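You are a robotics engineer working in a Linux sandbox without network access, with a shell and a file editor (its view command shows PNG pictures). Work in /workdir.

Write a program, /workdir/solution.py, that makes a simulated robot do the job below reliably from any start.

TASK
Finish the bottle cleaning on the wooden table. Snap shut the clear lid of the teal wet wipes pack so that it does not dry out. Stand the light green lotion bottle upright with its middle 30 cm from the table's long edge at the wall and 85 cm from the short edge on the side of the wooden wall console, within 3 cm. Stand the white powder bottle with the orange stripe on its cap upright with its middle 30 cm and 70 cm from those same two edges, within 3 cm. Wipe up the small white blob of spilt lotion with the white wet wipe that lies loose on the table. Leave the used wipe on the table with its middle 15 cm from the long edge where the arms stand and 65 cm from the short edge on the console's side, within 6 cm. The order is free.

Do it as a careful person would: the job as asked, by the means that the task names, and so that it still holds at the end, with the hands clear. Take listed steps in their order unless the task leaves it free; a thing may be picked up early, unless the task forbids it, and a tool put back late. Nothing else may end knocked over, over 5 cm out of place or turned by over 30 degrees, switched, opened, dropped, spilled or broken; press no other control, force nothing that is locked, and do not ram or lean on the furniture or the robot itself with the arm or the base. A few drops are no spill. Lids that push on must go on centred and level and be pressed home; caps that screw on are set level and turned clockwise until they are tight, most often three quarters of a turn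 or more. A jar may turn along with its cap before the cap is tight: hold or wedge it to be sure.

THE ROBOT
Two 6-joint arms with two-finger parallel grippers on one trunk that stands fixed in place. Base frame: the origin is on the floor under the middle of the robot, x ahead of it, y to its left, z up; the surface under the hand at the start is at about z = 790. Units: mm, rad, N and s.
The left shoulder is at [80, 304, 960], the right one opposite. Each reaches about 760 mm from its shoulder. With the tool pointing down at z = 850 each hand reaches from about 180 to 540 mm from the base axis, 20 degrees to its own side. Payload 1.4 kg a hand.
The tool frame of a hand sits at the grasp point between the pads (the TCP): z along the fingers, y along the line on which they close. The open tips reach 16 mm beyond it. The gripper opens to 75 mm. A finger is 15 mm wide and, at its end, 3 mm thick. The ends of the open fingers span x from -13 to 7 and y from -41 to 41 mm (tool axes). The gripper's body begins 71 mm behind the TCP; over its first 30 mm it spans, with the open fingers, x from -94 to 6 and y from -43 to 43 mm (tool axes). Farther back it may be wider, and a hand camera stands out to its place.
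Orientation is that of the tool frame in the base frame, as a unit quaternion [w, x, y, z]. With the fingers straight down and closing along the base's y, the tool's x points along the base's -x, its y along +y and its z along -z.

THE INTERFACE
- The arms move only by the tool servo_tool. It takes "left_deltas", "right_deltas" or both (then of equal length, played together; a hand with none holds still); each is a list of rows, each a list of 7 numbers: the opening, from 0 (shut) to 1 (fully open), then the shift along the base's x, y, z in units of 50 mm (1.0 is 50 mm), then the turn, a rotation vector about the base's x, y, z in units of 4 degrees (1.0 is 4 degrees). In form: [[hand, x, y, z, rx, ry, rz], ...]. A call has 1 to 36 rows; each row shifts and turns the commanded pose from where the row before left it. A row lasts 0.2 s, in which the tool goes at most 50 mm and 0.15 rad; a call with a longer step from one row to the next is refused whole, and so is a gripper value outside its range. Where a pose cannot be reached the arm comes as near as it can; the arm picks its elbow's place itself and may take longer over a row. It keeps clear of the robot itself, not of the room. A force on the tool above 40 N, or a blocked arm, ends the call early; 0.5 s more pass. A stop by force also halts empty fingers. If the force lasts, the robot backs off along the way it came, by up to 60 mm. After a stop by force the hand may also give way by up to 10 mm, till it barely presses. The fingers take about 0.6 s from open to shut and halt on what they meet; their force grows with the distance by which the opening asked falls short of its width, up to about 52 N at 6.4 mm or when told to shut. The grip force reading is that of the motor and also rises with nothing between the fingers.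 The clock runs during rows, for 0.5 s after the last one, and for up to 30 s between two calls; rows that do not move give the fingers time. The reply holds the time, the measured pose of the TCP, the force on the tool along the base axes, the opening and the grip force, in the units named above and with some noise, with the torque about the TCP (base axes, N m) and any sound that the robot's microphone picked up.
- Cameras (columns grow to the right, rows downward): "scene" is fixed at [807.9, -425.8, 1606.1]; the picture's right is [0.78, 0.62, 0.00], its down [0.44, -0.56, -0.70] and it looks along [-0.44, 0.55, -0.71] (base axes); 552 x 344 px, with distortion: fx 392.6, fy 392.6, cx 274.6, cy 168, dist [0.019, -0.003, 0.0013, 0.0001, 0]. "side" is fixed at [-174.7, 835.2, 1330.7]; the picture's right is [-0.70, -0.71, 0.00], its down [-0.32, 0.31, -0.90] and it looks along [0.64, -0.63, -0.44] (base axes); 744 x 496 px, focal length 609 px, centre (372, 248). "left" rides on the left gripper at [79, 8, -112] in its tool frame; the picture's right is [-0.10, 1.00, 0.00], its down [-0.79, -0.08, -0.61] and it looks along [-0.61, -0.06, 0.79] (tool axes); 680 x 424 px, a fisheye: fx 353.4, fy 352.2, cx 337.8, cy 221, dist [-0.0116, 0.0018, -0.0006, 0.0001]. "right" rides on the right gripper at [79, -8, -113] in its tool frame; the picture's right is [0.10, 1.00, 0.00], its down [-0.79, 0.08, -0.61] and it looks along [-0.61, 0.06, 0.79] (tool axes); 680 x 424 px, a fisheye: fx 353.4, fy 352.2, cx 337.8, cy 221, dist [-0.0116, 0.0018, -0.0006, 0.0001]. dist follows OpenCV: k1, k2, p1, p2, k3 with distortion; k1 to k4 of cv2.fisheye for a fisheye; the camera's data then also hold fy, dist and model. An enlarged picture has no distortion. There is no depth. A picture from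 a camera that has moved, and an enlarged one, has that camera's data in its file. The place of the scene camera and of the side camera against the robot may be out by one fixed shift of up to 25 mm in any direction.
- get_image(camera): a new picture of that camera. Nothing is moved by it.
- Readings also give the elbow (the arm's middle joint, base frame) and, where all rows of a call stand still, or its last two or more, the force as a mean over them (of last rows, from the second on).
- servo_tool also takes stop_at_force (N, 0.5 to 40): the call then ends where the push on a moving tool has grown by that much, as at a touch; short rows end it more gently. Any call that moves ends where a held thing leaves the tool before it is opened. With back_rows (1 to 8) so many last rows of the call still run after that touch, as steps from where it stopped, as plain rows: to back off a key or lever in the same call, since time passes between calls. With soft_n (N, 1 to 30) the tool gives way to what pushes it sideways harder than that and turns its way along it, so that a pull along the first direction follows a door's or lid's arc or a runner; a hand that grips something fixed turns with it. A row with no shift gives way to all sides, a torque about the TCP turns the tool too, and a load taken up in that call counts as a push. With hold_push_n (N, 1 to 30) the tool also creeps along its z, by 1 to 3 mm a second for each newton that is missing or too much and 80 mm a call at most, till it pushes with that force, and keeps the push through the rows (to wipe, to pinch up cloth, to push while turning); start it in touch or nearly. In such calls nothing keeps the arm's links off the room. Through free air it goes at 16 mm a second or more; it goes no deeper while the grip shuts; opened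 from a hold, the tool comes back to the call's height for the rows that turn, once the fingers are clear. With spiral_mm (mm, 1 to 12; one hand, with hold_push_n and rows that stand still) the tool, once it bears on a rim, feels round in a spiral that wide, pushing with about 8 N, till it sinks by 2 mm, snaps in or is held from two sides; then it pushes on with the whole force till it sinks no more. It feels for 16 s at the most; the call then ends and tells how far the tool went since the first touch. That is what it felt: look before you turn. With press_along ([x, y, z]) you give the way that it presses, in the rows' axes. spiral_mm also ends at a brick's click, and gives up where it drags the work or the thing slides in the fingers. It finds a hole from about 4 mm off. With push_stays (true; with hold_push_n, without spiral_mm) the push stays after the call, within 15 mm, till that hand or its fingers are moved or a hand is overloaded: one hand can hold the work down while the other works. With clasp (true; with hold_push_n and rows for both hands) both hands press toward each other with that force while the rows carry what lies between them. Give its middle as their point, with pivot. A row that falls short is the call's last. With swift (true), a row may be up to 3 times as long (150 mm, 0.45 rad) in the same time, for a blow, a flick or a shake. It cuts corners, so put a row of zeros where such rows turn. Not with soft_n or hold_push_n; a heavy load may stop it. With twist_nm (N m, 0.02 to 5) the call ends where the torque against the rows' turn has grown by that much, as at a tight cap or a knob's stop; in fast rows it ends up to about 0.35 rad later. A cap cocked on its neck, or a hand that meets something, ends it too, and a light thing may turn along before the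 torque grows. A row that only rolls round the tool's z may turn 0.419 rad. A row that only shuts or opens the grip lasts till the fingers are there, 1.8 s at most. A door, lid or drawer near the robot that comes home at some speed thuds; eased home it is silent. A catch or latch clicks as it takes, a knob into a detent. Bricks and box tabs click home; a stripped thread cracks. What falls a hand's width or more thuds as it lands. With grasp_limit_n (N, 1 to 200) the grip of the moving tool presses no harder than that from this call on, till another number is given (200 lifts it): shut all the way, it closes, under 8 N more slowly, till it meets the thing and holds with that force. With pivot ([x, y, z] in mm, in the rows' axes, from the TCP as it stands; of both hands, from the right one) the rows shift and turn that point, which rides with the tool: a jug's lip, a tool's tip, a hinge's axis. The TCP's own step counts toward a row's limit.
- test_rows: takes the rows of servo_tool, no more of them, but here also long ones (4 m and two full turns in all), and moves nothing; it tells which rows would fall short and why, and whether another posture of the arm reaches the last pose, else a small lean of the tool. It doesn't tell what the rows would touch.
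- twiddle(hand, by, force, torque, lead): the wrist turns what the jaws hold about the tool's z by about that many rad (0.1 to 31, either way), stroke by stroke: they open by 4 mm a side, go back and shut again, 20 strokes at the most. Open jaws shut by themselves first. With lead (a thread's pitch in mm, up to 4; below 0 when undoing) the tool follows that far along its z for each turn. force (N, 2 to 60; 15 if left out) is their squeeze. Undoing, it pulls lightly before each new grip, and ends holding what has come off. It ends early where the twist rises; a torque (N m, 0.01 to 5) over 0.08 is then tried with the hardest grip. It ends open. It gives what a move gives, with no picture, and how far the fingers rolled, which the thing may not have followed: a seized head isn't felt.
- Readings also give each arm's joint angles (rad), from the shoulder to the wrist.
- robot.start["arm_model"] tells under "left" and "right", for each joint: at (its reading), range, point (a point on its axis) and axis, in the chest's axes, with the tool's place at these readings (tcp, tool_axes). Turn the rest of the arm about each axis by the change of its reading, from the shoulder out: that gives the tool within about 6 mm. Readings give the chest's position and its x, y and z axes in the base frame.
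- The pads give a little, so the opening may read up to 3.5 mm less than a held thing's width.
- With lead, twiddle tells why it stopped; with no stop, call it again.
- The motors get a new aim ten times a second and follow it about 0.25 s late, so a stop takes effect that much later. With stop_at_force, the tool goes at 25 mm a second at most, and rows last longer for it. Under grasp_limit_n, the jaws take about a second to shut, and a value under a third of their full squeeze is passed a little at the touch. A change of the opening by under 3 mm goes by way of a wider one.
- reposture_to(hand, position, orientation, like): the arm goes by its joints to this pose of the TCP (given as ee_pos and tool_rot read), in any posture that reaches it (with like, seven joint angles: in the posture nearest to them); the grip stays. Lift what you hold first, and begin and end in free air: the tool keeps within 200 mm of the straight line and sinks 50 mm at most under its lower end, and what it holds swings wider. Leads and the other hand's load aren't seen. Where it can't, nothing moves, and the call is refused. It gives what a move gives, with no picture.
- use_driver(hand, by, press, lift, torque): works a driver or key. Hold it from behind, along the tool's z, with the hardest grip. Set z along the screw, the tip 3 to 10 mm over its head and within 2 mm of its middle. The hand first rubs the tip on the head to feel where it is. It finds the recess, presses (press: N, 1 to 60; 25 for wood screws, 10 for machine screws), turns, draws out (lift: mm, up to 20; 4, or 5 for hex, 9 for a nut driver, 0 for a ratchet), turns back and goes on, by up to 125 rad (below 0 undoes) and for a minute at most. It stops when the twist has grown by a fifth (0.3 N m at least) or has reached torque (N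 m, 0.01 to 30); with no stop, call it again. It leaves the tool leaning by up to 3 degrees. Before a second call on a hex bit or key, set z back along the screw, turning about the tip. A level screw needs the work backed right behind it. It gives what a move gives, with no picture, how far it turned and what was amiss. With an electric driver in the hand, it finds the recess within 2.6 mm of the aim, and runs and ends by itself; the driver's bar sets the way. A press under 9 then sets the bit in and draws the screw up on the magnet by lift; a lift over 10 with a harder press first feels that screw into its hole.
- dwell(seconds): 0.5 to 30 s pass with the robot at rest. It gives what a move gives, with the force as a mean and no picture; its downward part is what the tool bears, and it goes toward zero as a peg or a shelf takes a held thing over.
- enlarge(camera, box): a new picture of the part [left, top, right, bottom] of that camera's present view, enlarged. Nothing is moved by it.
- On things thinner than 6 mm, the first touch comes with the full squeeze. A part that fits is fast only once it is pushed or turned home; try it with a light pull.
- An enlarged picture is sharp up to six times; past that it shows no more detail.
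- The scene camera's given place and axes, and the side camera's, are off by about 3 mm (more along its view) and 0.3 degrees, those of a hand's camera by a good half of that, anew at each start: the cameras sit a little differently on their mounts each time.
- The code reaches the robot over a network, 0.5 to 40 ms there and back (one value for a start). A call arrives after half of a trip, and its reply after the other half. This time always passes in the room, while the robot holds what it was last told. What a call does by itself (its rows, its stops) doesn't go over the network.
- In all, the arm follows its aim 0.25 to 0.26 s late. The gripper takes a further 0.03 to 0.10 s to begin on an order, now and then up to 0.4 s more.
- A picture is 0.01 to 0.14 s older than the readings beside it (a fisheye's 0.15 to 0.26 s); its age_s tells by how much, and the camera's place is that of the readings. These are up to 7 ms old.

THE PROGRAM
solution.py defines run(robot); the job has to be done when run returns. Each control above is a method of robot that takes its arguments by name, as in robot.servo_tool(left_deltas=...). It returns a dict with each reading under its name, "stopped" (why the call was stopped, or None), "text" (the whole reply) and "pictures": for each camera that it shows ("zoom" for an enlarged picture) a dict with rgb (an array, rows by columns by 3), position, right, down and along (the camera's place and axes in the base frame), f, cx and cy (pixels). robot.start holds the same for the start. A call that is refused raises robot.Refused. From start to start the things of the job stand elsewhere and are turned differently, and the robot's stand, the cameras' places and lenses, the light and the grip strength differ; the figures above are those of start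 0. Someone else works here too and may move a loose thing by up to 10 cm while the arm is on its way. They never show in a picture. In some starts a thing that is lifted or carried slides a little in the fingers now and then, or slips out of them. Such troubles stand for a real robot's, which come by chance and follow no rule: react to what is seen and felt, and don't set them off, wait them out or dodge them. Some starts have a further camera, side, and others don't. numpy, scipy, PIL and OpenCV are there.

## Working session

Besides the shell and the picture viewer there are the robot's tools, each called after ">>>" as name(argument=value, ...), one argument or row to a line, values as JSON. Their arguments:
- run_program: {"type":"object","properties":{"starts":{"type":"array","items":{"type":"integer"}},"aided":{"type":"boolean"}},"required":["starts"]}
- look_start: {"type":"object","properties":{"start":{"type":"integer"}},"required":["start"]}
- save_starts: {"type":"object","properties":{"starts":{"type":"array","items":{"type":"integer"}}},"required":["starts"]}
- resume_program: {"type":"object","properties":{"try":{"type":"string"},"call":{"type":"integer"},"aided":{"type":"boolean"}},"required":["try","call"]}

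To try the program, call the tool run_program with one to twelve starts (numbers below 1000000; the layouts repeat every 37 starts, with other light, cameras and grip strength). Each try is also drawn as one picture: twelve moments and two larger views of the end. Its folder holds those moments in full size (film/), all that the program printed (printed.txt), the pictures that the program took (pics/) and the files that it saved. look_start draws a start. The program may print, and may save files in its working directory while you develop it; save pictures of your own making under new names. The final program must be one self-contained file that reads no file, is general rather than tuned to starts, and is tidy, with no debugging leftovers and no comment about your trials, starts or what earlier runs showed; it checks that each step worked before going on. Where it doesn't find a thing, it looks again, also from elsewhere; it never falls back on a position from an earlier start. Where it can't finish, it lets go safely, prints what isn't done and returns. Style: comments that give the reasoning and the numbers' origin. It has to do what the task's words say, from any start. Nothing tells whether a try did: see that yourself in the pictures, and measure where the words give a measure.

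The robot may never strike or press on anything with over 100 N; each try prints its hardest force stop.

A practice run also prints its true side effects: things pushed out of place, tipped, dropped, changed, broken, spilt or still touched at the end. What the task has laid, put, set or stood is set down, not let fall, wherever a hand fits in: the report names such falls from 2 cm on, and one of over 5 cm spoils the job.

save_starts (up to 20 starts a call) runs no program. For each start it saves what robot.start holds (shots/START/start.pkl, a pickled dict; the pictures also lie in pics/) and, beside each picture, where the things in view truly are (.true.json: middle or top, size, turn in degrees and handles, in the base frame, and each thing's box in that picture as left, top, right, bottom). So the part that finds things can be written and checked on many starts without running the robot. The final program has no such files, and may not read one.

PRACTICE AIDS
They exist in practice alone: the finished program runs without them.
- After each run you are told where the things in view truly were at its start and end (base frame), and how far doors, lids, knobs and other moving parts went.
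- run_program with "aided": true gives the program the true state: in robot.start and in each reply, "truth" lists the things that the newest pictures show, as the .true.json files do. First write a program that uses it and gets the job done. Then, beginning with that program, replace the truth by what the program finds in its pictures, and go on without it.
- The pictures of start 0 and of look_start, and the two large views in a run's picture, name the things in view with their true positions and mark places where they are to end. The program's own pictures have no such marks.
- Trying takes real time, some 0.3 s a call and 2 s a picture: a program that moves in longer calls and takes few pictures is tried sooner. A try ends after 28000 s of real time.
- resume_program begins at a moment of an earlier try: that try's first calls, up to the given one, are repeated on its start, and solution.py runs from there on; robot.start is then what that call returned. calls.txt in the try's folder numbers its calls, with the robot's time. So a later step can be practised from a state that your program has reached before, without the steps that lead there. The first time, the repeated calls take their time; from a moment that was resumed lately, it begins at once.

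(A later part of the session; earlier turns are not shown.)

```bash
cd /workdir && sed -n 420,800p solution.py
```

```text
MAX_ROWS, OPEN_WIDTH = 36, 75.0                              # from the task


class Hand:
    """One arm: follows paths given as joint readings, making up for friction and load."""

    def __init__(self, rig, name):
        self.rig, self.name = rig, name
        self.arm = Arm(rig.robot.start, name)
        self.opening = self.width / OPEN_WIDTH
        self.target = self.q                 # where the joints are meant to be
        self.command = self.arm.nominal(self.q)[:2]    # the pose that the robot's next row starts from
        self.way = np.zeros(6)               # the direction in which each joint last went
        self.trim = np.zeros(6)              # what settling had to add to the command
        self.effort = np.zeros(3)            # force that the hand exerts, such as bearing a weight
        self.load = []                       # balls that cover what the hand holds, in tool axes
        self.in_step = True                  # whether the command is known to be the robot's

    @property
    def q(self):
        return np.array(self.rig.reading[self.name + "_joint angles"])[JOINTS]

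    @property
    def width(self):
        return self.rig.reading[self.name + "_width"]

    def pose(self):
        return self.arm.forward(self.q)[:2]

    def bearing(self, place):
        """Heading from the arm's base to a place."""
        return np.arctan2(place[..., 1] - self.arm.base[1], place[..., 0] - self.arm.base[0])

    def line(self, tcp, tool=None, start=None):
        """Postures along a straight line to a pose."""
        tcp0, tool0 = self.arm.forward(self.target if start is None else start)[:2]
        spin = np.zeros(3) if tool is None else rotvec(tool @ tool0.T)
        part = np.linspace(0, 1, 3 + int(max(norm(tcp - tcp0) / 5, norm(spin) / 0.03)))[:, None]
        return self.arm.inverse(tcp0 + part * (tcp - tcp0), rot(part * spin) @ tool0)

    def pace(self, path, speed):
        """Cut a path into rows of 0.2 s, with a gentle start and end."""
        path = np.vstack([self.target, path])
        parts = np.linspace(0, 1, 9)[1:, None]
        path = np.vstack([path[:1]] + [a + parts * (b - a) for a, b in zip(path, path[1:])])
        tcp, tool = self.arm.nominal(path)[:2]
        spin = norm(rotvec(tool[1:] @ tool[:-1].transpose(0, 2, 1)))
        swing = np.maximum(spin, np.abs(np.diff(path, axis=0)).max(1))
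        cost = np.maximum(norm(np.diff(tcp, axis=0)), 330 * swing) / (0.2 * speed)     # a row's 50 mm per 0.15 rad
        done = np.concatenate([[0], np.cumsum(cost + 1e-9)])
        count = int(done[-1]) + 3
        steps = np.minimum(1, np.minimum(np.arange(1, count + 1), np.arange(count, 0, -1)) / 2.5)
        marks = np.cumsum(steps) / steps.sum() * done[-1]
        return np.stack([np.interp(marks, done, joint) for joint in path.T], 1)

    def play(self, postures, opening=None, effort=None):
        """Send one row per posture; opening and effort go evenly to their new values."""
        count = len(postures)
        openings = np.linspace(self.opening, self.opening if opening is None else opening, count + 1)[1:]
        efforts = np.linspace(self.effort, self.effort if effort is None else effort, count + 1)[1:]
        for first in range(0, count, MAX_ROWS):
            rows = []
            for k in range(first, min(first + MAX_ROWS, count)):
                # A joint that turns round has to cross its friction band before it moves.
                self.way = np.clip(self.way + 6 * (postures[k] - self.target) / LAG, -1, 1)
                self.target, self.opening, self.effort = postures[k], openings[k], efforts[k]
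                joints = (self.target + LAG * self.way + self.trim
                          + self.arm.torques(self.target, self.effort) / STIFFNESS)
                tcp, tool = self.arm.nominal(np.clip(joints, *(self.arm.limits.T + [[0.01], [-0.01]])))[:2]
                shift, spin = tcp - self.command[0], rotvec(tool @ self.command[1].T)
                part = min(1, 49 / (norm(shift) + 1e-9), 0.147 / (norm(spin) + 1e-9))   # a row's limits
                self.command = self.command[0] + part * shift, rot(part * spin) @ self.command[1]
                rows.append([float(np.clip(self.opening, 0, 1)), *(part * shift / 50).tolist(),
                             *(part * spin / (4 * DEG)).tolist()])
            reply = self.rig.robot.servo_tool(**{self.name + "_deltas": rows})
            self.rig.note(reply)
            self.in_step &= not any("out of reach" in key for key in reply)
            miss = norm(self.pose()[0] - self.arm.forward(self.target)[0])
            if reply["stopped"] or (miss > 30 and not self.in_step):
                self.resume()
                raise Trouble("the %s arm stopped (%s)" % (self.name, reply["stopped"] or "out of reach"))

    def resume(self):
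        """After a stop the robot goes on from about where the arm stands."""
        self.target, self.command, self.in_step = self.q, self.arm.nominal(self.q)[:2], False
        self.way, self.trim, self.effort = np.zeros(6), np.zeros(6), np.zeros(3)

    def get_in_step(self):
        """Rows are relative, so after a stop name a pose outright; this needs free air."""
        if not self.in_step:
            self.resume()
            position, orientation, like = (list(self.rig.reading[self.name + key])
                                           for key in ("_ee_pos", "_tool_rot", "_joint angles"))
            with suppress(self.rig.robot.Refused):     # then the rows go on from about there
                self.rig.note(self.rig.robot.reposture_to(hand=self.name, position=position,
                                                          orientation=orientation, like=like))
                self.in_step = True

    def go(self, path, speed=180, **changes):
        """Follow postures at a speed in mm/s."""
        if self.arm.slack(np.array(path)).min() < -0.1:
            raise Trouble("the %s arm cannot reach that far" % self.name)
        self.play(self.pace(path, speed), **changes)

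    def hold(self, rows=1, **changes):
        self.play(np.tile(self.target, (rows, 1)), **changes)

    def settle(self, within=1.5):
        """Nudge the joints until the TCP reads this close to where it is meant to be."""
        for _ in range(4):
            miss = self.target - self.q
            tcp = self.arm.nominal([self.q, self.target])[0]
            if norm(tcp[1] - tcp[0]) < within and np.abs(miss).max() < 0.8 * DEG:
                break
            off = np.abs(miss) > 0.08 * DEG            # above the readings' noise
            onward = off & (np.sign(miss) == self.way)
            self.trim += np.where(onward, miss, np.sign(miss) * np.maximum(np.abs(miss) - LAG, 0))
            self.way = np.where(off, np.sign(miss), self.way)
            self.hold(2)


# ---------------------------------------------------------------- keeping clear

class Block:
    """An obstacle: a box with rounded edges."""

    def __init__(self, centre, half, axes=np.eye(3), rounding=0.0):
        self.centre, self.axes = np.array(centre, float), axes
        self.core, self.rounding = np.array(half, float) - rounding, rounding

    @classmethod
    def between(cls, low, high):
        return cls(np.add(high, low) / 2, np.subtract(high, low) / 2)

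    def shape(self, margin):
        """Points that span it, with a margin all round."""
        return self.centre + grid(*[[-1, 0, 1]] * 3) * (self.core + self.rounding + margin) @ self.axes.T

    def distance(self, points):
        gap = np.abs((points - self.centre) @ self.axes) - self.core
        return norm(np.maximum(gap, 0)) + np.minimum(gap.max(-1), 0) - self.rounding


# A finger is a wedge-shaped plate: (x, z, thickness) in tool axes, from the task's figures and
# from pictures of the hand.  The rest of the hand is given as balls (x, y, z, radius).
FINGER = [(4, 14, 3), (-8, 14, 3), (3, 0, 6), (-10, 0, 6), (-21, 0, 6), (1, -18, 10), (-17, -18, 10),
          (-34, -18, 10), (-2, -36, 17), (-26, -36, 17), (-50, -36, 17), (-6, -55, 24), (-34, -55, 24),
          (-62, -55, 24), (-20, -72, 27), (-84, -66, 27)]
FINGER_EDGE = (-98, -70, -45, -10), (-55, -47, -25, 16)     # x and z along the plate's slanting edge
PALM = [(x, y, -78, 14) for x in (-8, -33, -59, -84) for y in (-29, 0, 29)]
MOTOR = [(-44, 0, z, 30) for z in (-105, -135, -165, -195)]
CAMERA = [(20, 0, -125, 9), (50, 0, -125, 9), (88, 0, -123, 25)]


def arm_balls(arm, q, width, load=()):
    """Centres and radii of balls that cover an arm; load adds a held thing's, in tool axes."""
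    tcp, tool, points, axes = arm.forward(q)
    fingers = [(x, side * (width + thick) / 2, z, thick / 2) for x, z, thick in FINGER for side in (-1, 1)]
    hand = np.array([*fingers, *PALM, *MOTOR, *CAMERA, *load], float)
    elbow, knuckle, wrist = (points[..., j, None, :] for j in (2, 3, 4))
    along = np.linspace(0, 1, 5)[:, None]
    links = [elbow + along * (knuckle - elbow),                           # forearm
             wrist + along[::2] * 58 * arm.sign * axes[..., 4, None, :]]    # wrist motor
    centres = np.concatenate([tcp[..., None, :] + hand[:, :3] @ np.swapaxes(tool, -1, -2), *links], -2)
    return centres, np.concatenate([hand[:, 3], np.full(5, 45), np.full(3, 36)])


def without_arm(view, hand, q):
    """A view with an arm and its load blacked out: the fingers mirror the wood, the links are white."""
    sphere = unit(grid(*[[-1, -0.4, 0.4, 1]] * 3))
    return view.without(centre + (radius + 9) * sphere
                        for centre, radius in zip(*arm_balls(hand.arm, q, hand.width, hand.load))
                        if norm(centre - view.place) > radius + 20)


def clearance(arm, q, obstacles, width=OPEN_WIDTH, load=(), touched=()):
    """Free space (mm) around an arm in each posture; negative where it cannot take the posture.

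    The fingers may meet those obstacles that are listed as touched.
    """
    out = np.full(q.shape[:-1], -99.0)
    valid = np.flatnonzero(arm.slack(q) > 0)
    for part in np.array_split(valid, len(valid) // 2000 + 1):
        centres, radii = arm_balls(arm, q.reshape(-1, 6)[part], width, load)
        out.flat[part] = np.min([(obstacle.distance(centres) - radii)[:, 2 * len(FINGER) * (obstacle in touched):]
                                 .min(-1) for obstacle in obstacles], 0)
    return out


def route(start, goal, room, scale, margin):
    """Corners of a short way between two states that keeps a margin of room(states); or None.

    scale turns each coordinate into mm at the hand.  Near ends that lie in a tight place the
    margin is only as wide as that place allows.
    """
    def length(a, b):
        return norm((b - a) * scale)

    def free(states):
        need = np.minimum(ends[0] + 0.2 * length(start, states), ends[1] + 0.2 * length(goal, states))
        return room(states) > np.minimum(need - 3, margin)

    def joined(a, b):
        a, b = np.broadcast_arrays(a, b)
        good = np.ones(len(a), bool)
        for step in (60, 12):                # most legs fail the coarse test already
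            if good.any():
                part = np.linspace(0, 1, 3 + int(length(a, b)[good].max() / step))[:, None, None]
                good[good] = free(a[good] + part * (b - a)[good]).all(0)
        return good

    ends = room(np.array([start, goal]))
    if joined(start[None], goal[None])[0]:
        return [start, goal]
    random = np.random.default_rng(0)
    vias = (start + np.clip(random.uniform(-0.3, 1.3, (1500, 1)), 0, 1) * (goal - start)
            + random.normal(size=(1500, len(start))) * random.uniform(15, 150, (1500, 1)) / scale)
    vias = vias[free(vias)][:250]
    first, last = joined(start, vias), joined(vias, goal)
    if (first & last).any():
        return [start, min(vias[first & last], key=lambda via: length(start, via) + length(via, goal)), goal]
    pairs = grid(np.flatnonzero(first), np.flatnonzero(last))
    a, b = vias[random.permutation(pairs)[:400].T]
    legs = [(p, q) for p, q, good in zip(a, b, joined(a, b)) if good]
    if not legs:
        return None
    return [start, *min(legs, key=lambda leg: length(start, leg[0]) + length(*leg) + length(leg[1], goal)), goal]


# ---------------------------------------------------------------- cameras and calibration

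# Expected size of the errors: the scene camera's shift and turn (from the task), then per
# arm its joint offsets, its base's shift and turn and its camera's shift and turn.
SCENE_SPREAD = np.repeat([15, 0.3 * DEG], 3)
ARM_SPREAD = np.concatenate([np.array([1, 0.8, 0.8, 3, 2, 2.5]) * DEG, [4, 4, 3],
                             np.array([0.4, 1.2, 0.3]) * DEG, np.repeat([2, 0.2 * DEG], 3)])
VIEW_NOISE = np.diag(np.repeat([1.0, 0.13 * DEG], 3) ** 2)     # play in the joints


class Rig:
    """The robot's two hands and its cameras, calibrated into one frame."""

    def __init__(self, robot):
        self.robot, self.reading, self.clicks = robot, robot.start, 0
        self.hands = {name: Hand(self, name) for name in ("left", "right")}
        self.scene_error = np.zeros(6)
        self.sightings = []                  # hand pictures whose true pose the grain map gave
        self.map = None

    def note(self, reply):
        self.reading = reply
        self.clicks += any(line.startswith("heard") and "click" in line for line in reply["text"].splitlines())

    def scene(self, box=None):
        """The scene camera's picture, or an enlarged part of it."""
        if box is None:
            picture = self.robot.get_image(camera="scene")["pictures"]["scene"]
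        else:
            picture = self.robot.enlarge(camera="scene", box=[int(v) for v in box])["pictures"]["zoom"]
        return View(picture).moved(self.scene_error)

    def scene_at(self, centre, radius):
        """An enlarged scene picture of a place; None if the camera does not show it."""
        whole = View(self.robot.start["pictures"]["scene"]).moved(self.scene_error)
        size = np.array(whole.rgb.shape[1::-1])
        middle, half = whole.project(centre), radius * whole.focal[0] / norm(centre - whole.place)
        low, high = np.maximum(middle - half, 0), np.minimum(middle + half, size)
        return self.scene([*low, *high]) if (high - low).min() > half / 2 else None

    def true_view(self, hand, q, given):
        """A hand picture with its camera put where the arm's calibration says it is."""
        read_tcp, read_tool = hand.arm.nominal(q)[:2]
        tcp, tool = hand.arm.forward(q)[:2]
        mount = hand.arm.error[12:]
        return given.at(tcp + tool @ ((given.place - read_tcp) @ read_tool + mount[:3]),
                        tool @ rot(mount[3:]) @ read_tool.T @ given.axes)

    def snap(self, hand):
        self.note(self.robot.dwell(seconds=0.5))       # a picture is up to 0.26 s old
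        return View(self.robot.get_image(camera=hand.name)["pictures"][hand.name])

    def look(self, hand):
        """A calibrated hand picture; where it shows enough wood it also refines the calibration."""
        given = self.snap(hand)
        if self.sight(hand, hand.q, given, 4, 0.6 * DEG):
            self.fit()
        return self.true_view(hand, hand.q, given)

    def sight(self, hand, q, given, shift, angle, scene=None):
        """Match a hand picture with the grain map, and keep it as a sighting if that works."""
        found = self.map.locate(self.true_view(hand, q, given), shift, angle)
        if found is None:
            return False
        view, information, points = found
        # An error of the scene camera warps the map and so moves the pose found in it.
        coupling = np.zeros((6, 6)) if scene is None else -np.linalg.lstsq(
            table_flow(view, points).reshape(-1, 6), table_flow(scene, points).reshape(-1, 6), rcond=None)[0]
        whiten = np.linalg.cholesky(np.linalg.inv(np.linalg.inv(information) + VIEW_NOISE)).T
        self.sightings.append((hand, q, given, view, coupling, whiten))
        return True

    def fit(self):
        """Fit both arms' errors to all sightings; returns the correction that the scene camera needs."""
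        arms = [hand.arm for hand in self.hands.values()]
        spread = np.concatenate([SCENE_SPREAD, ARM_SPREAD, ARM_SPREAD])
        offset = np.concatenate([self.scene_error / SCENE_SPREAD, np.zeros(36)])

        def adopt(x):
            scene, arms[0].error, arms[1].error = np.split(x * spread, [6, 24])
            return scene

        def misses(x):
            scene, out = adopt(x), []
            for hand, q, given, found, coupling, whiten in self.sightings:
                view = self.true_view(hand, q, given)
                miss = np.concatenate([found.place - view.place, rotvec(found.axes @ view.axes.T)])
                out.append(whiten @ (miss - coupling @ scene))
            return np.array(out)

        x = np.concatenate([np.zeros(6), arms[0].error, arms[1].error]) / spread
        miss = misses(x)
        slope = np.stack([misses(x + nudge) - miss for nudge in 0.01 * np.eye(42)], -1) / 0.01
        weight = np.ones(len(miss))
        for _ in range(6):                   # reweighting drops a picture that was matched wrongly
            normal = np.einsum("n,nia,nib->ab", weight, slope, slope) + np.eye(42)
            step = -np.linalg.solve(normal, np.einsum("n,nia,ni->a", weight, slope, miss) + x + offset)
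            weight = 1 / (1 + ((miss + slope @ step) ** 2).sum(1) / 20)
        return adopt(x + step)

    def calibrate(self, tiles, shots):
        """Calibrate from enlarged scene pictures and (hand, joints, picture) triples."""
        for shift, angle in ((15, 3.5 * DEG), (5, 1 * DEG)):     # the task's errors, then what a first fit leaves
            views = [tile.moved(self.scene_error) for tile in tiles]
            self.map, self.sightings = GrainMap(views), []
            for shot in shots:
                self.sight(*shot, shift, angle, views[0])
            for hand in self.hands.values():
                if sum(sighting[0] is hand for sighting in self.sightings) < 3:
                    return False
            self.fit()
            self.scene_error = self.scene_error + self.fit()
        # From here on the scene camera is taken as known, and the hands' pictures widen the map.
        self.map, self.sightings = GrainMap([tile.moved(self.scene_error) for tile in tiles]), []
        for shot in shots:
            self.sight(*shot, 3, 0.5 * DEG)
        for sighting in self.sightings:
            self.map.add(sighting[3], 2.5)
        self.fit()
        return True


# ---------------------------------------------------------------- the things

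class Thing:
    """Something on the table: its spot, the heading of its long side, and the room it takes.

    The shapes were measured in pictures; they are in the thing's own axes, x along its long side.
    """

    size, rounding = (0, 0, 0), 0
    tolerance = 0                        # about half of what the task allows; the rest is the cameras'
    core = np.zeros((1, 3))              # points well inside it
    play = 8.0                           # mm by which its outline may differ from the model's

    def __init__(self, name):
        self.name, self.spot, self.goal, self.blocks, self.lost = name, None, None, [], True

    def put(self, x, y, yaw):
        self.spot, self.yaw, self.axes, self.lost = np.array([x, y], float), yaw, turn(2, yaw), False
        half = np.array(self.size) / 2
        self.blocks = [Block(self.to_base(UP * half), half, self.axes, self.rounding)]

    def to_base(self, points):
        return points @ self.axes.T + [*self.spot, TABLE_Z]

    def away_from(self, x, y, yaw):
        """By how much its middle or its ends differ from a pose."""
        return max(norm(self.spot - [x, y]), abs(wrap(self.yaw - yaw, np.pi)) * (self.size[0] - self.size[1]))

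    def surroundings(self):
        """All the room in which it may be once someone has moved it by 10 cm."""
```

```bash
cd /workdir && sed -n 800,1200p solution.py
```

```text
        """All the room in which it may be once someone has moved it by 10 cm."""
        half = np.array(self.size) / 2 + [100, 100, 0]
        return Block(self.to_base(UP * half), half, self.axes)

    def lose(self):
        self.lost, self.blocks = True, [] if self.spot is None else [self.surroundings()]

    @property
    def placed(self):
        return not self.lost and norm(self.spot - self.goal) < self.tolerance

    def gone_from(self, views):
        """Whether any view shows bare wood where the thing should be, more than blurred edges explain."""
        return any((view.sees(self.to_base(self.core)) @ WOOD).mean() > 0.25 for view in views)

    def shifted(self, views):
        return self.gone_from(views)


class Solid(Thing):
    """A rigid thing: found roughly by its colour, then exactly by its outline against the wood."""

    hull = hint = colour = None          # its corners, the colours that speak for it, all its colours
    play = 1.6

    def search(self, views, low, high, free):
        """The few poses in a rectangle whose inside shows the right colour, and no wood, in most views."""
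        cells, around = plane(low, high, 8), plane([-160, -160], [161, 161], 8)
        votes = np.min([sum(view.sees(cells + UP * height) @ (self.hint - 2 * WOOD) for view in views)
                        for height in np.unique(self.core[:, 2])], 0)
        yaws, scores = np.arange(0, np.pi, np.pi / 16), []
        for yaw in yaws:
            inside = np.float32((np.abs(around @ turn(2, yaw)) < np.array(self.size) / 2 - 6)[..., :2].all(-1))
            scores.append(cv2.filter2D(votes, -1, inside / inside.sum(), borderType=cv2.BORDER_CONSTANT))
        scores = np.array(scores) * free(cells)
        for _ in range(8):
            k, i, j = np.unravel_index(scores.argmax(), scores.shape)
            if scores[k, i, j] > 0.1:
                yield np.array([*cells[i, j, :2], yaws[k]])
            alike = np.abs(wrap(yaws - yaws[k], np.pi)) < 50 * DEG
            scores[alike[:, None, None] & (norm(cells - cells[i, j]) < 40)] = 0

    def outline(self, view, pose):
        """Points spread evenly along its outline in a view, and the way out of it at each."""
        points = self.hull @ turn(2, pose[2]).T + [*pose[:2], TABLE_Z]
        rays = unit(points - view.place)
        sight = unit(rays.mean(0))
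        right = unit(np.cross(sight, UP))
        flat = rays @ np.array([right, np.cross(sight, right)]).T / np.maximum(rays @ sight, 0.1)[:, None]
        ring = cv2.convexHull(np.float32(flat), returnPoints=False)[:, 0]
        ring = np.append(ring, ring[0])
        length = np.concatenate([[0], np.cumsum(norm(np.diff(flat[ring], axis=0)))])
        rim = np.stack([np.interp(np.linspace(0, length[-1], 81), length, axis) for axis in points[ring].T], 1)
        middles = (rim[1:] + rim[:-1]) / 2
        return middles, unit(np.cross(np.diff(rim, axis=0), middles - view.place))

    def fit(self, views, pose, steps=(3, 2, 1, 1)):
        """The best pose near a given one, and the share of its outline that each view confirms."""
        tries, arm = grid(*[np.arange(-5, 6)] * 3), self.size[0] / 2
        for step in np.array(steps) * self.play:
            scores, slopes = [], []
            for view in views:
                rim, out = self.outline(view, pose)
                seen = view.sees(rim[:, None] + step * np.arange(-15, 16)[:, None] * out[:, None])
                own, wood = (cv2.blur(seen @ colour, (3, 1)) for colour in (self.colour, WOOD))
                # An edge counts if it has the thing's colour inside and wood outside; wood inside counts against.
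                scores.append(own[:, 1:-5] * wood[:, 5:-1] - wood[:, 1:-5])
                slopes.append(np.column_stack([out[:, :2], np.cross(rim - [*pose[:2], 0], out)[:, 2] / arm]))
            offsets = np.clip(np.rint(tries @ np.vstack(slopes).T).astype(int) + 12, 0, 24)
            shares = np.vstack(scores)[np.arange(offsets.shape[1]), offsets].reshape(len(tries), len(views), -1).mean(2)
            total = shares.sum(1) - 2e-4 * (tries ** 2).sum(1)       # among equals, stay put
            weights = np.exp((total - total.max()) / 0.03)
            pose = pose + step * np.average(tries, 0, weights) / [1, 1, arm]
        return pose, shares[total.argmax()]

    def locate(self, views, low, high, free):
        """Find it in a rectangle; true once two views agree on its outline."""
        fits = [self.fit(views, pose) for pose in self.search(views, low, high, free)]
        pose, shares = max(fits, key=lambda fit: fit[1].sum(), default=(None, np.zeros(1)))
        found = (shares > 0.22).sum() >= 2       # only the part of an outline that has wood behind it can count
        if found:
            self.put(*pose)
        return found

    def shifted(self, views):
        """Also true if its outline fits clearly better somewhere else than close to its spot."""
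        here = np.array([*self.spot, self.yaw])
        pose, shares = self.fit(views, here)
        gain = shares.sum() - self.fit(views, here, [1])[1].sum()
        return self.gone_from(views) or (self.away_from(*pose) > 5 * self.play and gain > 0.15)


HINGE = np.array([0, -31.3, 46])     # the lid's hinge in the pack's axes; it runs along the pack
LID = grid([-35, 0, 35], [30, 42, 54], [0])          # points on the shut lid, from the hinge


class Pack(Solid):
    size, rounding = (292, 140, 48), 10
    hull = np.vstack([grid([-x, x], [-y, y], [z]) for x, y, z in
                      ((120, 55, 0), (146, 70, 12), (105, 69, 22), (100, 58, 34), (85, 42, 44))])
    core = grid([-115, -80, 80, 115], [-45, 0, 45], [12, 24])
    hint, colour, play = TEAL, TEAL, 3.0
    lid, shut = np.pi, False             # how far the lid stands open, and whether it has caught
    hinge_known = False

    def put(self, x, y, yaw):
        super().put(x, y, yaw)
        tilt = turn(0, self.lid)
        self.blocks.append(Block(self.to_base(HINGE + tilt @ [0, 36, 0]), [56, 36, 3], self.axes @ tilt))

    def locate(self, views, low, high, free):
        """Also find the lid: open, it shows pale beside the pack, on the side of the hinge."""
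        before = 0 if self.spot is None else self.yaw
        if not super().locate(views, low, high, free):
            return False
        self.put(*self.spot, before + wrap(self.yaw - before, np.pi))
        if not self.shut:
            options = grid([0] if self.hinge_known else [0, np.pi], np.arange(90, 171, 15) * DEG)
            points = self.to_base((HINGE + LID @ turn(0, -options[:, 1])) @ turn(2, options[:, 0]))
            shares = np.array([view.sees(points).mean(1) for view in views])
            scores = np.where((shares @ (WOOD + TEAL)).max(0) < 0.35, (shares @ PALE).sum(0), 0)
            if scores.max() > 1.2:           # more than one view's worth
                (flip, self.lid), self.hinge_known = options[scores.argmax()], True
                self.put(*self.spot, self.yaw + flip)
        return self.hinge_known


class Bottle(Solid):
    """A flat bottle.  It is as wide as the fingers open, so they close across its thin side."""

    rounding, tolerance = 12, 15
    grip_height = grip_width = weight = 0    # held above its middle, so that it hangs upright; the weight is in N
    core = grid([-24, 0, 24], [-9, 9], [8, 45, 85, 120])

    def __init__(self, name):
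        super().__init__(name)
        angles = np.linspace(0, 2 * np.pi, 24, endpoint=False)
        ring = np.stack([np.cos(angles), np.sin(angles)], 1)
        ring = ring / np.linalg.norm(ring, 2.9, axis=1)[:, None] * self.size[:2] / 2     # a cubic oval
        levels = (0.92, 0), (1, 8), (1, self.size[2] - 14), (0.87, self.size[2])
        self.hull = np.array([(*point * scale, height) for scale, height in levels for point in ring])

    def grip_risk(self, pitch, skew):
        """Fingers skewed to the wide side have less room, and twist the bottle as they close."""
        half_span = (np.abs(self.grip_width / 2 * np.sin(skew)) ** 1.5
                     + np.abs(self.size[1] / 2 * np.cos(skew)) ** 1.5) ** (1 / 1.5)
        return (4.5 / np.maximum(OPEN_WIDTH / 2 - half_span, 0.1)) ** 2 + 2 * np.sin(skew) ** 2

    def depth(self, pitch, skew):
        """How far a grip goes past the middle: as the palm allows, and only a skewed grip needs to."""
        shoulder = self.size[0] / 2 * np.abs(np.cos(pitch)) + (self.size[2] - self.grip_height) * np.sin(pitch)
        slant = np.abs(np.sin(skew))
        return np.minimum(58 - shoulder + 8 * slant, 20 * slant)     # the palm lies 65 mm behind the TCP

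    def grip_pose(self, spot, heading, pitch, skew):
        spot, tool = np.asarray(spot, float), aim(heading, pitch)
        middle = np.concatenate([spot, 0 * spot[..., :1] + TABLE_Z + self.grip_height], -1)
        return middle + np.asarray(self.depth(pitch, skew))[..., None] * tool[..., 2], tool

    def balls(self, pitch, skew):
        """Balls that cover the gripped bottle, in tool axes."""
        tcp, tool = self.grip_pose([0, 0], skew, pitch, skew)
        centres = grid([-16, 16], [0], TABLE_Z + np.linspace(22, self.size[2] - 20, 6))
        return [(*centre, 23) for centre in (centres - tcp) @ tool]


class Lotion(Bottle):
    size, grip_height, grip_width, weight = (72, 39, 189), 105, 72, 2.7
    hint, colour = LIME, LIME + PALE                     # its label and its cap are white

    def depth(self, pitch, skew):
        """The fingers' upper edge stays 17 mm short of the middle at the flip cap's tab, or it would open it."""
        up, level = 179 - self.grip_height, np.abs(np.cos(pitch))
        x, z = 17 * np.sin(pitch) - up * level, -17 * level - up * np.sin(pitch)      # that point, in tool axes
        return np.minimum(super().depth(pitch, skew), z - np.interp(x, *FINGER_EDGE))

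    def grip_risk(self, pitch, skew):
        """The fingertips must still get close to the middle."""
        short = np.maximum(-self.depth(pitch, skew) - 12, 0)
        return super().grip_risk(pitch, skew) + (short / 20) ** 4 + (np.sin(skew) / 0.45) ** 4


class Powder(Bottle):
    size, grip_height, grip_width, weight = (72, 40.5, 170), 108, 68, 1.5
    hint, colour = PALE - LIME, PALE


class Flat(Thing):
    """A pale thing that lies low on the table."""

    areas, white = (0, 0, 0), 0          # the least, the usual and the most that it covers; its least whiteness

    def locate(self, views, low, high, free):
        """Take the white patch of a fitting size that most views show with wood all round it.

        Only a flat thing lies on the same table cells from everywhere.
        """
        cells = plane(low, high, 2, 2)
        white = np.where(free(cells), whiteness(views, cells), 0)
        best, patch = 0.25, None             # at the least, a quarter of one view's worth
        for part in islands(grow(shrink(white > self.white, 1), 1)):
            if self.areas[0] < 4 * part.sum() < self.areas[2] and part.sum() == part[1:-1, 1:-1].sum():
                inside, ring = cells[part][::3], cells[grow(part, 12) > grow(part, 6)][::5]
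                support = sum((view.sees(inside) @ PALE).mean() * (view.sees(ring) @ WOOD).mean() for view in views)
                support *= min(1, 4 * part.sum() / self.areas[1])
                hidden = np.isnan(white[grow(part, 5) > grow(part, 2)]).mean()     # it may go on there
                if support > best and hidden < 0.2:
                    best, patch = support, inside
        if patch is not None:
            long_side = np.linalg.eigh(np.cov(patch[:, :2].T))[1][:, 1]
            self.put(*patch.mean(0)[:2], np.arctan2(long_side[1], long_side[0]))
            self.core = (patch - self.to_base(0 * UP)) @ self.axes * 0.9
        return patch is not None


class Wipe(Flat):
    """It covers 95 cm2 as it lies at first, and half of that once it has been pinched."""

    size, areas, white, tolerance = (125, 90, 28), (700, 2500, 16000), 0.25, 35


class Spill(Flat):
    """The blob covers about 3 cm2, and is whiter than the wipe."""

    size, areas, white = (40, 40, 10), (60, 100, 2000), 0.7
    trail, gone = (), False              # every spot where some of it has been

    def put(self, x, y, yaw):
        super().put(x, y, yaw)
        self.trail = [*self.trail, self.spot]

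    def inspect(self, views, free):
        """Aim at what is left along the trail; false if the views cannot tell.

        The wipe spreads specks over 90 mm.  Even a thin film is 0.3 whiter than the wood round it.
        """
        cells = plane(np.min(self.trail, 0) - 100, np.max(self.trail, 0) + 100, 1)
        away = np.min([norm(cells[..., :2] - spot) for spot in self.trail], 0)
        white = whiteness(views, cells)
        hidden = (np.isnan(white) & free(cells))[away < 70].mean()
        sheen = cv2.medianBlur(np.uint8(np.clip(100 * np.nan_to_num(white) + 100, 0, 255)), 71) / 100 - 1
        left = [cells[part] for part in islands(shrink((white > np.maximum(sheen, 0) + 0.16) & (away < 100), 1))
                if part.sum() > 2]
        self.gone = not left and hidden < 0.03
        if left:
            self.put(*max(left, key=len).mean(0)[:2], 0)
        return self.gone or bool(left)


# ---------------------------------------------------------------- the workplace

PARK = np.array([-0.5, -0.5, 1.9, 1.0, 1.57, 0])    # drawn back and swung outward, off the table
TIP = np.array([-2.0, 0, 16])                       # the middle of the fingertips, in tool axes
LEVERS = np.array([450, 450, 400, 220, 170, 100])   # mm that the hand moves per rad of each joint
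# The robot's stand: the slab, its pole and the arms' feet, measured in the scene pictures.
STAND = [Block.between([-120, -440, 700], [145, 440, 895]), Block.between([-70, -50, 880], [30, 50, 1700]),
         Block([60, 300, 930], [65, 65, 85]), Block([60, -300, 930], [65, 65, 85])]
# The hands' first pictures, all from above the tallest things: distance from the arm's base,
# bearing toward the other arm, the fingers' heading against that bearing, pitch, height.
# The postures differ in every joint, so that calibration can tell the joints' errors apart.
SURVEY = [(300, -35, 0, 70, 1040), (250, 0, 0, 80, 1040), (380, -5, 60, 60, 1050), (530, 10, 10, 50, 1040),
          (430, 30, -60, 55, 1060), (300, 45, 0, 55, 1130), (460, 45, 30, 60, 1040), (300, 55, -70, 65, 1040)]


def risk(room, slack):
    """How delicate a posture is: it grows as the free space and the joints' slack shrink.

    The hands are good to about 3 mm and 1 degree; four to five times that counts as 1.
    """
    return np.where(room > 2, (12 / np.maximum(room, 2)) ** 2 + (5 * DEG / np.maximum(slack, 1e-3)) ** 2, np.inf)


class Workplace:
    """The rig, what it knows of the table, and moves that keep clear of it all."""

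    def __init__(self, robot):
        self.rig = Rig(robot)
        self.hands = list(self.rig.hands.values())
        self.top = Block.between([150, -2000, 0], [2000, 2000, TABLE_Z])
        self.fixtures = [Block.between([230, -2000, 0], [2000, 2000, TABLE_Z + 200])]   # until it has looked
        self.things = []
        self.posts = []                      # (hand, posture, view) of each picture of the look round

    def obstacles(self, hand, but=None):
        """Only one arm is over the table at a time; the other one is parked."""
        other = next(other for other in self.hands if other is not hand)
        centres, radii = arm_balls(other.arm, PARK, OPEN_WIDTH)
        return [self.top, *STAND, *self.fixtures,
                Block.between((centres - radii[:, None]).min(0), (centres + radii[:, None]).max(0)),
                *(block for thing in self.things if thing is not but for block in thing.blocks)]

    def risks(self, hand, tcps, tools, but=None, **options):
        """Risk of the worst pose along the first axis of an array of poses."""
        q = hand.arm.inverse(tcps, tools)
        room = clearance(hand.arm, q, self.obstacles(hand, but), **options)
        return risk(room.min(0), hand.arm.slack(q).min(0))

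    def way(self, hand, goal):
        """Legs of a free way to a posture, or None."""
        obstacles = self.obstacles(hand)
        return route(hand.target, goal, lambda q: clearance(hand.arm, q, obstacles, load=hand.load), LEVERS, 30)

    def legs(self, hand, goal):
        """Make ready to travel; returns the corners of the way."""
        for other in self.hands:
            if other is not hand and (other.target != PARK).any() and (goal != PARK).any():
                self.travel(other, PARK)
        hand.get_in_step()
        corners = self.way(hand, goal)
        if corners is None:
            raise Trouble("the %s arm finds no free way" % hand.name)
        return corners

    def travel(self, hand, goal, opening=None):
        for corner in self.legs(hand, goal)[1:]:
            hand.go([corner], opening=opening)

    def back_out(self, hand):
        """Leave a tight place by the freest straight line between backward and upward."""
        tcp, tool = hand.arm.forward(hand.target)[:2]
        paths = [hand.line(tcp + length * unit(part * UP - (1 - part) * tool[..., 2]))
                 for length in (110, 80, 50) for part in (0, 0.3, 0.6, 1)]
        rooms = [clearance(hand.arm, path, self.obstacles(hand), hand.width) for path in paths]
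        best = np.argmax([room.min() + min(room[-1], 25) for room in rooms])
        hand.go(paths[best], 60, effort=0 * UP)

    def park(self):
        for hand in self.hands:
            if (hand.target != PARK).any():
                self.travel(hand, PARK)

    def rise(self):
        """Nothing is known of the table at first, so the hands go up before they go anywhere."""
        for hand in self.hands:
            tcp, tool = hand.pose()
            hand.go(hand.line(tcp + UP * max(0, 1030 - tcp[2]), rot([0, -15 * DEG, 0]) @ tool))
            hand.go([PARK])

    def survey_postures(self, hand, change=0.0):
        radius, bearing, heading, pitch, height = np.array(SURVEY, float).T
        bearing = -hand.arm.sign * (bearing + change) * DEG
        tcp = np.stack([radius * np.cos(bearing), radius * np.sin(bearing), height], -1)
        return hand.arm.inverse(tcp + hand.arm.base * [1, 1, 0],
                                aim(bearing - hand.arm.sign * heading * DEG, pitch * DEG))

    def tiles(self):
        """The whole scene picture in nine enlarged parts."""
        width, height = np.array(self.rig.robot.start["pictures"]["scene"]["rgb"].shape[1::-1]) // 3
        return [self.rig.scene([u * width, v * height, (u + 1) * width, (v + 1) * height])
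                for u in range(3) for v in range(3)]

    def look_round(self):
        """Look round the table with the arms parked and from above, calibrating on the way.

        Yields the views; asked again, it looks afresh from other postures.
        """
        self.park()
        for change in (0, 12, -12):
            tiles, shots = self.tiles(), []
            for hand in self.hands:
                for q in self.survey_postures(hand, change):
                    hand.go([q])
                    picture = self.rig.snap(hand)
                    shots.append((hand, hand.q, picture))
                hand.go([PARK])
            if self.rig.calibrate(tiles, shots):
                self.posts = [(hand, q, without_arm(self.rig.true_view(hand, q, picture), hand, q))
                              for hand, q, picture in shots]
                yield [tile.moved(self.rig.scene_error) for tile in tiles] + [post[2] for post in self.posts]


# ---------------------------------------------------------------- finding things

def table_edges(views):
    """The table's turn, and along its axes the places of its near, wall and console edges,
    and how strongly the weakest of them shows.

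    The console hangs on the wall to the robot's right.  An edge is a long step from wood to no
    wood, seen from the table's side of it: from outside, the table's flank is wood too.
    """
    cells = plane([100, -900], [1250, 900], 3)
    steps = np.zeros(cells.shape[:2] + (2,))
    for view in views:
        outward = -np.stack(np.gradient(view.sees(cells) @ WOOD), -1)
        steps += outward * ((shrink(view.shows(view.project(cells)), 1) > 0)
                            & ((outward * (cells - view.place)[..., :2]).sum(-1) > 0))[..., None]
    points, steps = cells[steps.any(-1), :2], steps[steps.any(-1)]

    def edge(heading):
        way = turn(2, heading)[:2, 0]
        votes = blur(np.bincount((points @ way + 2000).round().astype(int), steps @ way), 3)
        return votes.max(), votes.argmax() - 2000

    yaws = np.arange(-10, 10, 0.1) * DEG
    found = np.array([[edge(yaw + side) for side in (np.pi, 0, -np.pi / 2)] for yaw in yaws])
    best = found[..., 0].sum(1).argmax()
    return yaws[best], found[best, :, 1] * [-1, 1, -1], found[best, :, 0].min()


class Finder(Workplace):
    """Finds the table and the things on it, and finds them again when they have moved."""
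```

```bash
cd /workdir && sed -n 1200,1350p solution.py
```

```text
    """Finds the table and the things on it, and finds them again when they have moved."""

    def __init__(self, robot):
        super().__init__(robot)
        self.bottles = [Lotion("lotion bottle"), Powder("powder bottle")]
        self.pack, self.wipe, self.spill = Pack("wipes pack"), Wipe("wet wipe"), Spill("spilt lotion")
        self.things = [*self.bottles, self.pack, self.wipe, self.spill]
        self.area = None                     # two opposite corners of the table

    def survey(self):
        """Find the table and everything on it, looking round anew while something is missing."""
        for views in self.look_round():
            if self.measure_table(views):
                sought = [thing for thing in self.things if thing is not self.spill or thing.lost]
                for thing in sought:
                    thing.lose()
                found = [thing.locate([self.uncluttered(view, thing) for view in views], *self.area, self.free(thing))
                         for thing in sought]
                self.fixtures += self.bystanders(views)
                if all(found):
                    return
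        missing = [thing.name for thing in self.things if thing.lost]
        raise Trouble("not to be seen: " + (", ".join(missing) if self.area and missing else "the table's edges"))

    def measure_table(self, views):
        yaw, (near, wall, side), strength = table_edges(views)
        if strength < 25:                    # as much as 60 cm of edge in one view
            return False
        axes = turn(2, yaw)
        goals = [[wall - 300, side + 850], [wall - 300, side + 700], [near + 150, side + 650]]     # from the task
        self.bottles[0].goal, self.bottles[1].goal, self.wipe.goal = goals @ axes[:2, :2].T
        # The far short edge is of no concern: 1.5 m is more than the arms span.
        half = np.array([wall - near, 1500, TABLE_Z]) / 2
        self.top = Block(axes @ ([near, side, 0] + half), half, axes)
        self.fixtures = [Block(axes @ [wall + 500, 0, 0], [500, 3000, 3000], axes)]
        self.area = axes[:2, :2] @ [near, side], axes[:2, :2] @ [wall, side + 1500]
        return True

    def in_reach(self, points):
        """The arms reach 760 mm; the rest is for the size of things."""
        return np.min([norm((points - hand.arm.base)[..., :2]) for hand in self.hands], 0) < 870

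    def covered(self, cells, but=None):
        """Which cells lie under a known thing."""
        blocks = [block for thing in self.things if thing not in (but, self.spill) and not thing.lost
                  for block in thing.blocks]
        return np.any([np.zeros(cells.shape[:-1]), *(block.distance(cells + UP * 10) < 8 for block in blocks)], 0)

    def free(self, thing):
        """A test of which cells a thing may lie on: on the table, in reach, and not under another."""
        return lambda cells: ((self.top.distance(cells - UP * 20) < -10) & self.in_reach(cells)
                              & ~self.covered(cells, thing))

    def bystanders(self, views):
        """Blocks round all else that stands in reach: there no view sees through to table or mat."""
        cells = plane(*self.area, 10)
        solid, tops = self.top.distance(cells - UP * 50) < -40, cells.copy()
        for height in range(20, 240, 20):
            solid &= sum(view.sees(cells + UP * height) for view in views) @ (WOOD + MAT) < 0.8
            tops[solid, 2] = TABLE_Z + height + 20
        known = self.covered(cells)
        points = np.vstack([np.zeros((0, 3)), *(tops[part] for part in islands(tops[..., 2] > TABLE_Z)
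                                                if not known[part].any() and part.sum() > 3)])
        points = points[self.in_reach(points)]
        squares = points[:, :2] // 150
        parts = [points[(squares == square).all(1)] for square in np.unique(squares, axis=0)]
        return [Block.between([*part.min(0)[:2] - 10, TABLE_Z], part.max(0) + [10, 10, 0]) for part in parts]

    def uncluttered(self, view, thing):
        """For a flat thing, black out all that stands: its top could be taken for a patch on the table."""
        if not isinstance(thing, Flat):
            return view
        blocks = [block for solid in (*self.bottles, self.pack) if not solid.lost for block in solid.blocks]
        return view.without(block.shape(6) for block in blocks + self.fixtures[1:])

    def without_arms(self, view):
        for hand in self.hands:
            view = without_arm(view, hand, hand.q)
        return view

    def glance(self, thing, hand):
        """What the scene camera and a hand's camera show of a thing, with nothing moved."""
        scene = self.rig.scene_at(thing.to_base(UP * thing.size[2] / 2), max(thing.size) / 2 + 150)
        return [self.without_arms(view) for view in (scene, self.rig.look(hand)) if view]

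    def looks(self, thing, hand, views):
        """Yield the views, and again with one more from each post that overlooks the thing, best first."""
        views = [self.uncluttered(view, thing) for view in views]
        yield views
        around = thing.to_base(grid([-60, 0, 60], [-60, 0, 60], [0]))
        posts = [post for post in self.posts if post[2].sees(around).sum(1).mean() > 0.7
                 and (post[0] is hand or not hand.load) and norm(post[0].target - post[1]) > 0.1]
        posts.sort(key=lambda post: post[2].fineness(around[4]) + 3 * (post[0] is not hand))
        for other, q, _ in posts[:4]:
            if self.way(other, q):
                self.travel(other, q)
                views = [*views, self.uncluttered(self.without_arms(self.rig.look(other)), thing)]
                yield views

    def find(self, thing, hand, views=None):
        """Find a thing near its last spot: within the 10 cm of a move and a margin, then farther off."""
        thing.lose()
        spot = thing.spot
        for count, views in enumerate(self.looks(thing, hand, views or self.glance(thing, hand))):
            reach = max(thing.size) / 2 + (210 if count else 140)
            if thing.locate(views, spot - reach, spot + reach, self.free(thing)):
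                return
        raise Trouble("the %s is not to be found" % thing.name)

    def anything_moved(self, thing, hand):
        """Look at a thing closely and at the others from afar; what seems to have moved is found again."""
        views, posture = self.glance(thing, hand), hand.target
        wide = [self.without_arms(self.rig.scene()), views[-1]]
        doubtful = [other for other in (*self.bottles, self.pack, self.wipe) if not other.lost
                    and (other.shifted(views) if other is thing else other.gone_from(wide))]
        before = [(*other.spot, other.yaw) for other in doubtful]
        for other in doubtful:
            other.lose()
        for other in doubtful:
            self.find(other, hand, views if other is thing and hand.target is posture else None)
        if any(other.away_from(*pose) > 2 * other.play + 5 for other, pose in zip(doubtful, before)):
            return True
        if hand.target is not posture:
            self.travel(hand, posture)
        return False

    def approach(self, thing, hand, goal, opening):
        """Travel to a posture near a thing; false if something has moved meanwhile.

        The hand stops for a look before it gets where the thing might have been put, and at the end.
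        """
        corners = self.legs(hand, goal)
        path = np.vstack([np.linspace(a, b, 30) for a, b in zip(corners, corners[1:])])
        clear = np.cumprod(clearance(hand.arm, path, [thing.surroundings()], hand.width) > 20).sum()
        if clear < len(path) - 2:
            hand.go(path[:clear + 1], opening=opening)
            if self.anything_moved(thing, hand):
                return False
            path = path[clear + 1:]
        hand.go(path, opening=opening)
        hand.settle()
        return not self.anything_moved(thing, hand)

    def inspect_spill(self, hand):
        """Look for what is left of the spill, from more sides if part of the place is hidden."""
        for views in self.looks(self.spill, hand, self.glance(self.spill, hand)):
            if self.spill.inspect(views, self.free(self.spill)):
                return


# ---------------------------------------------------------------- the job
```

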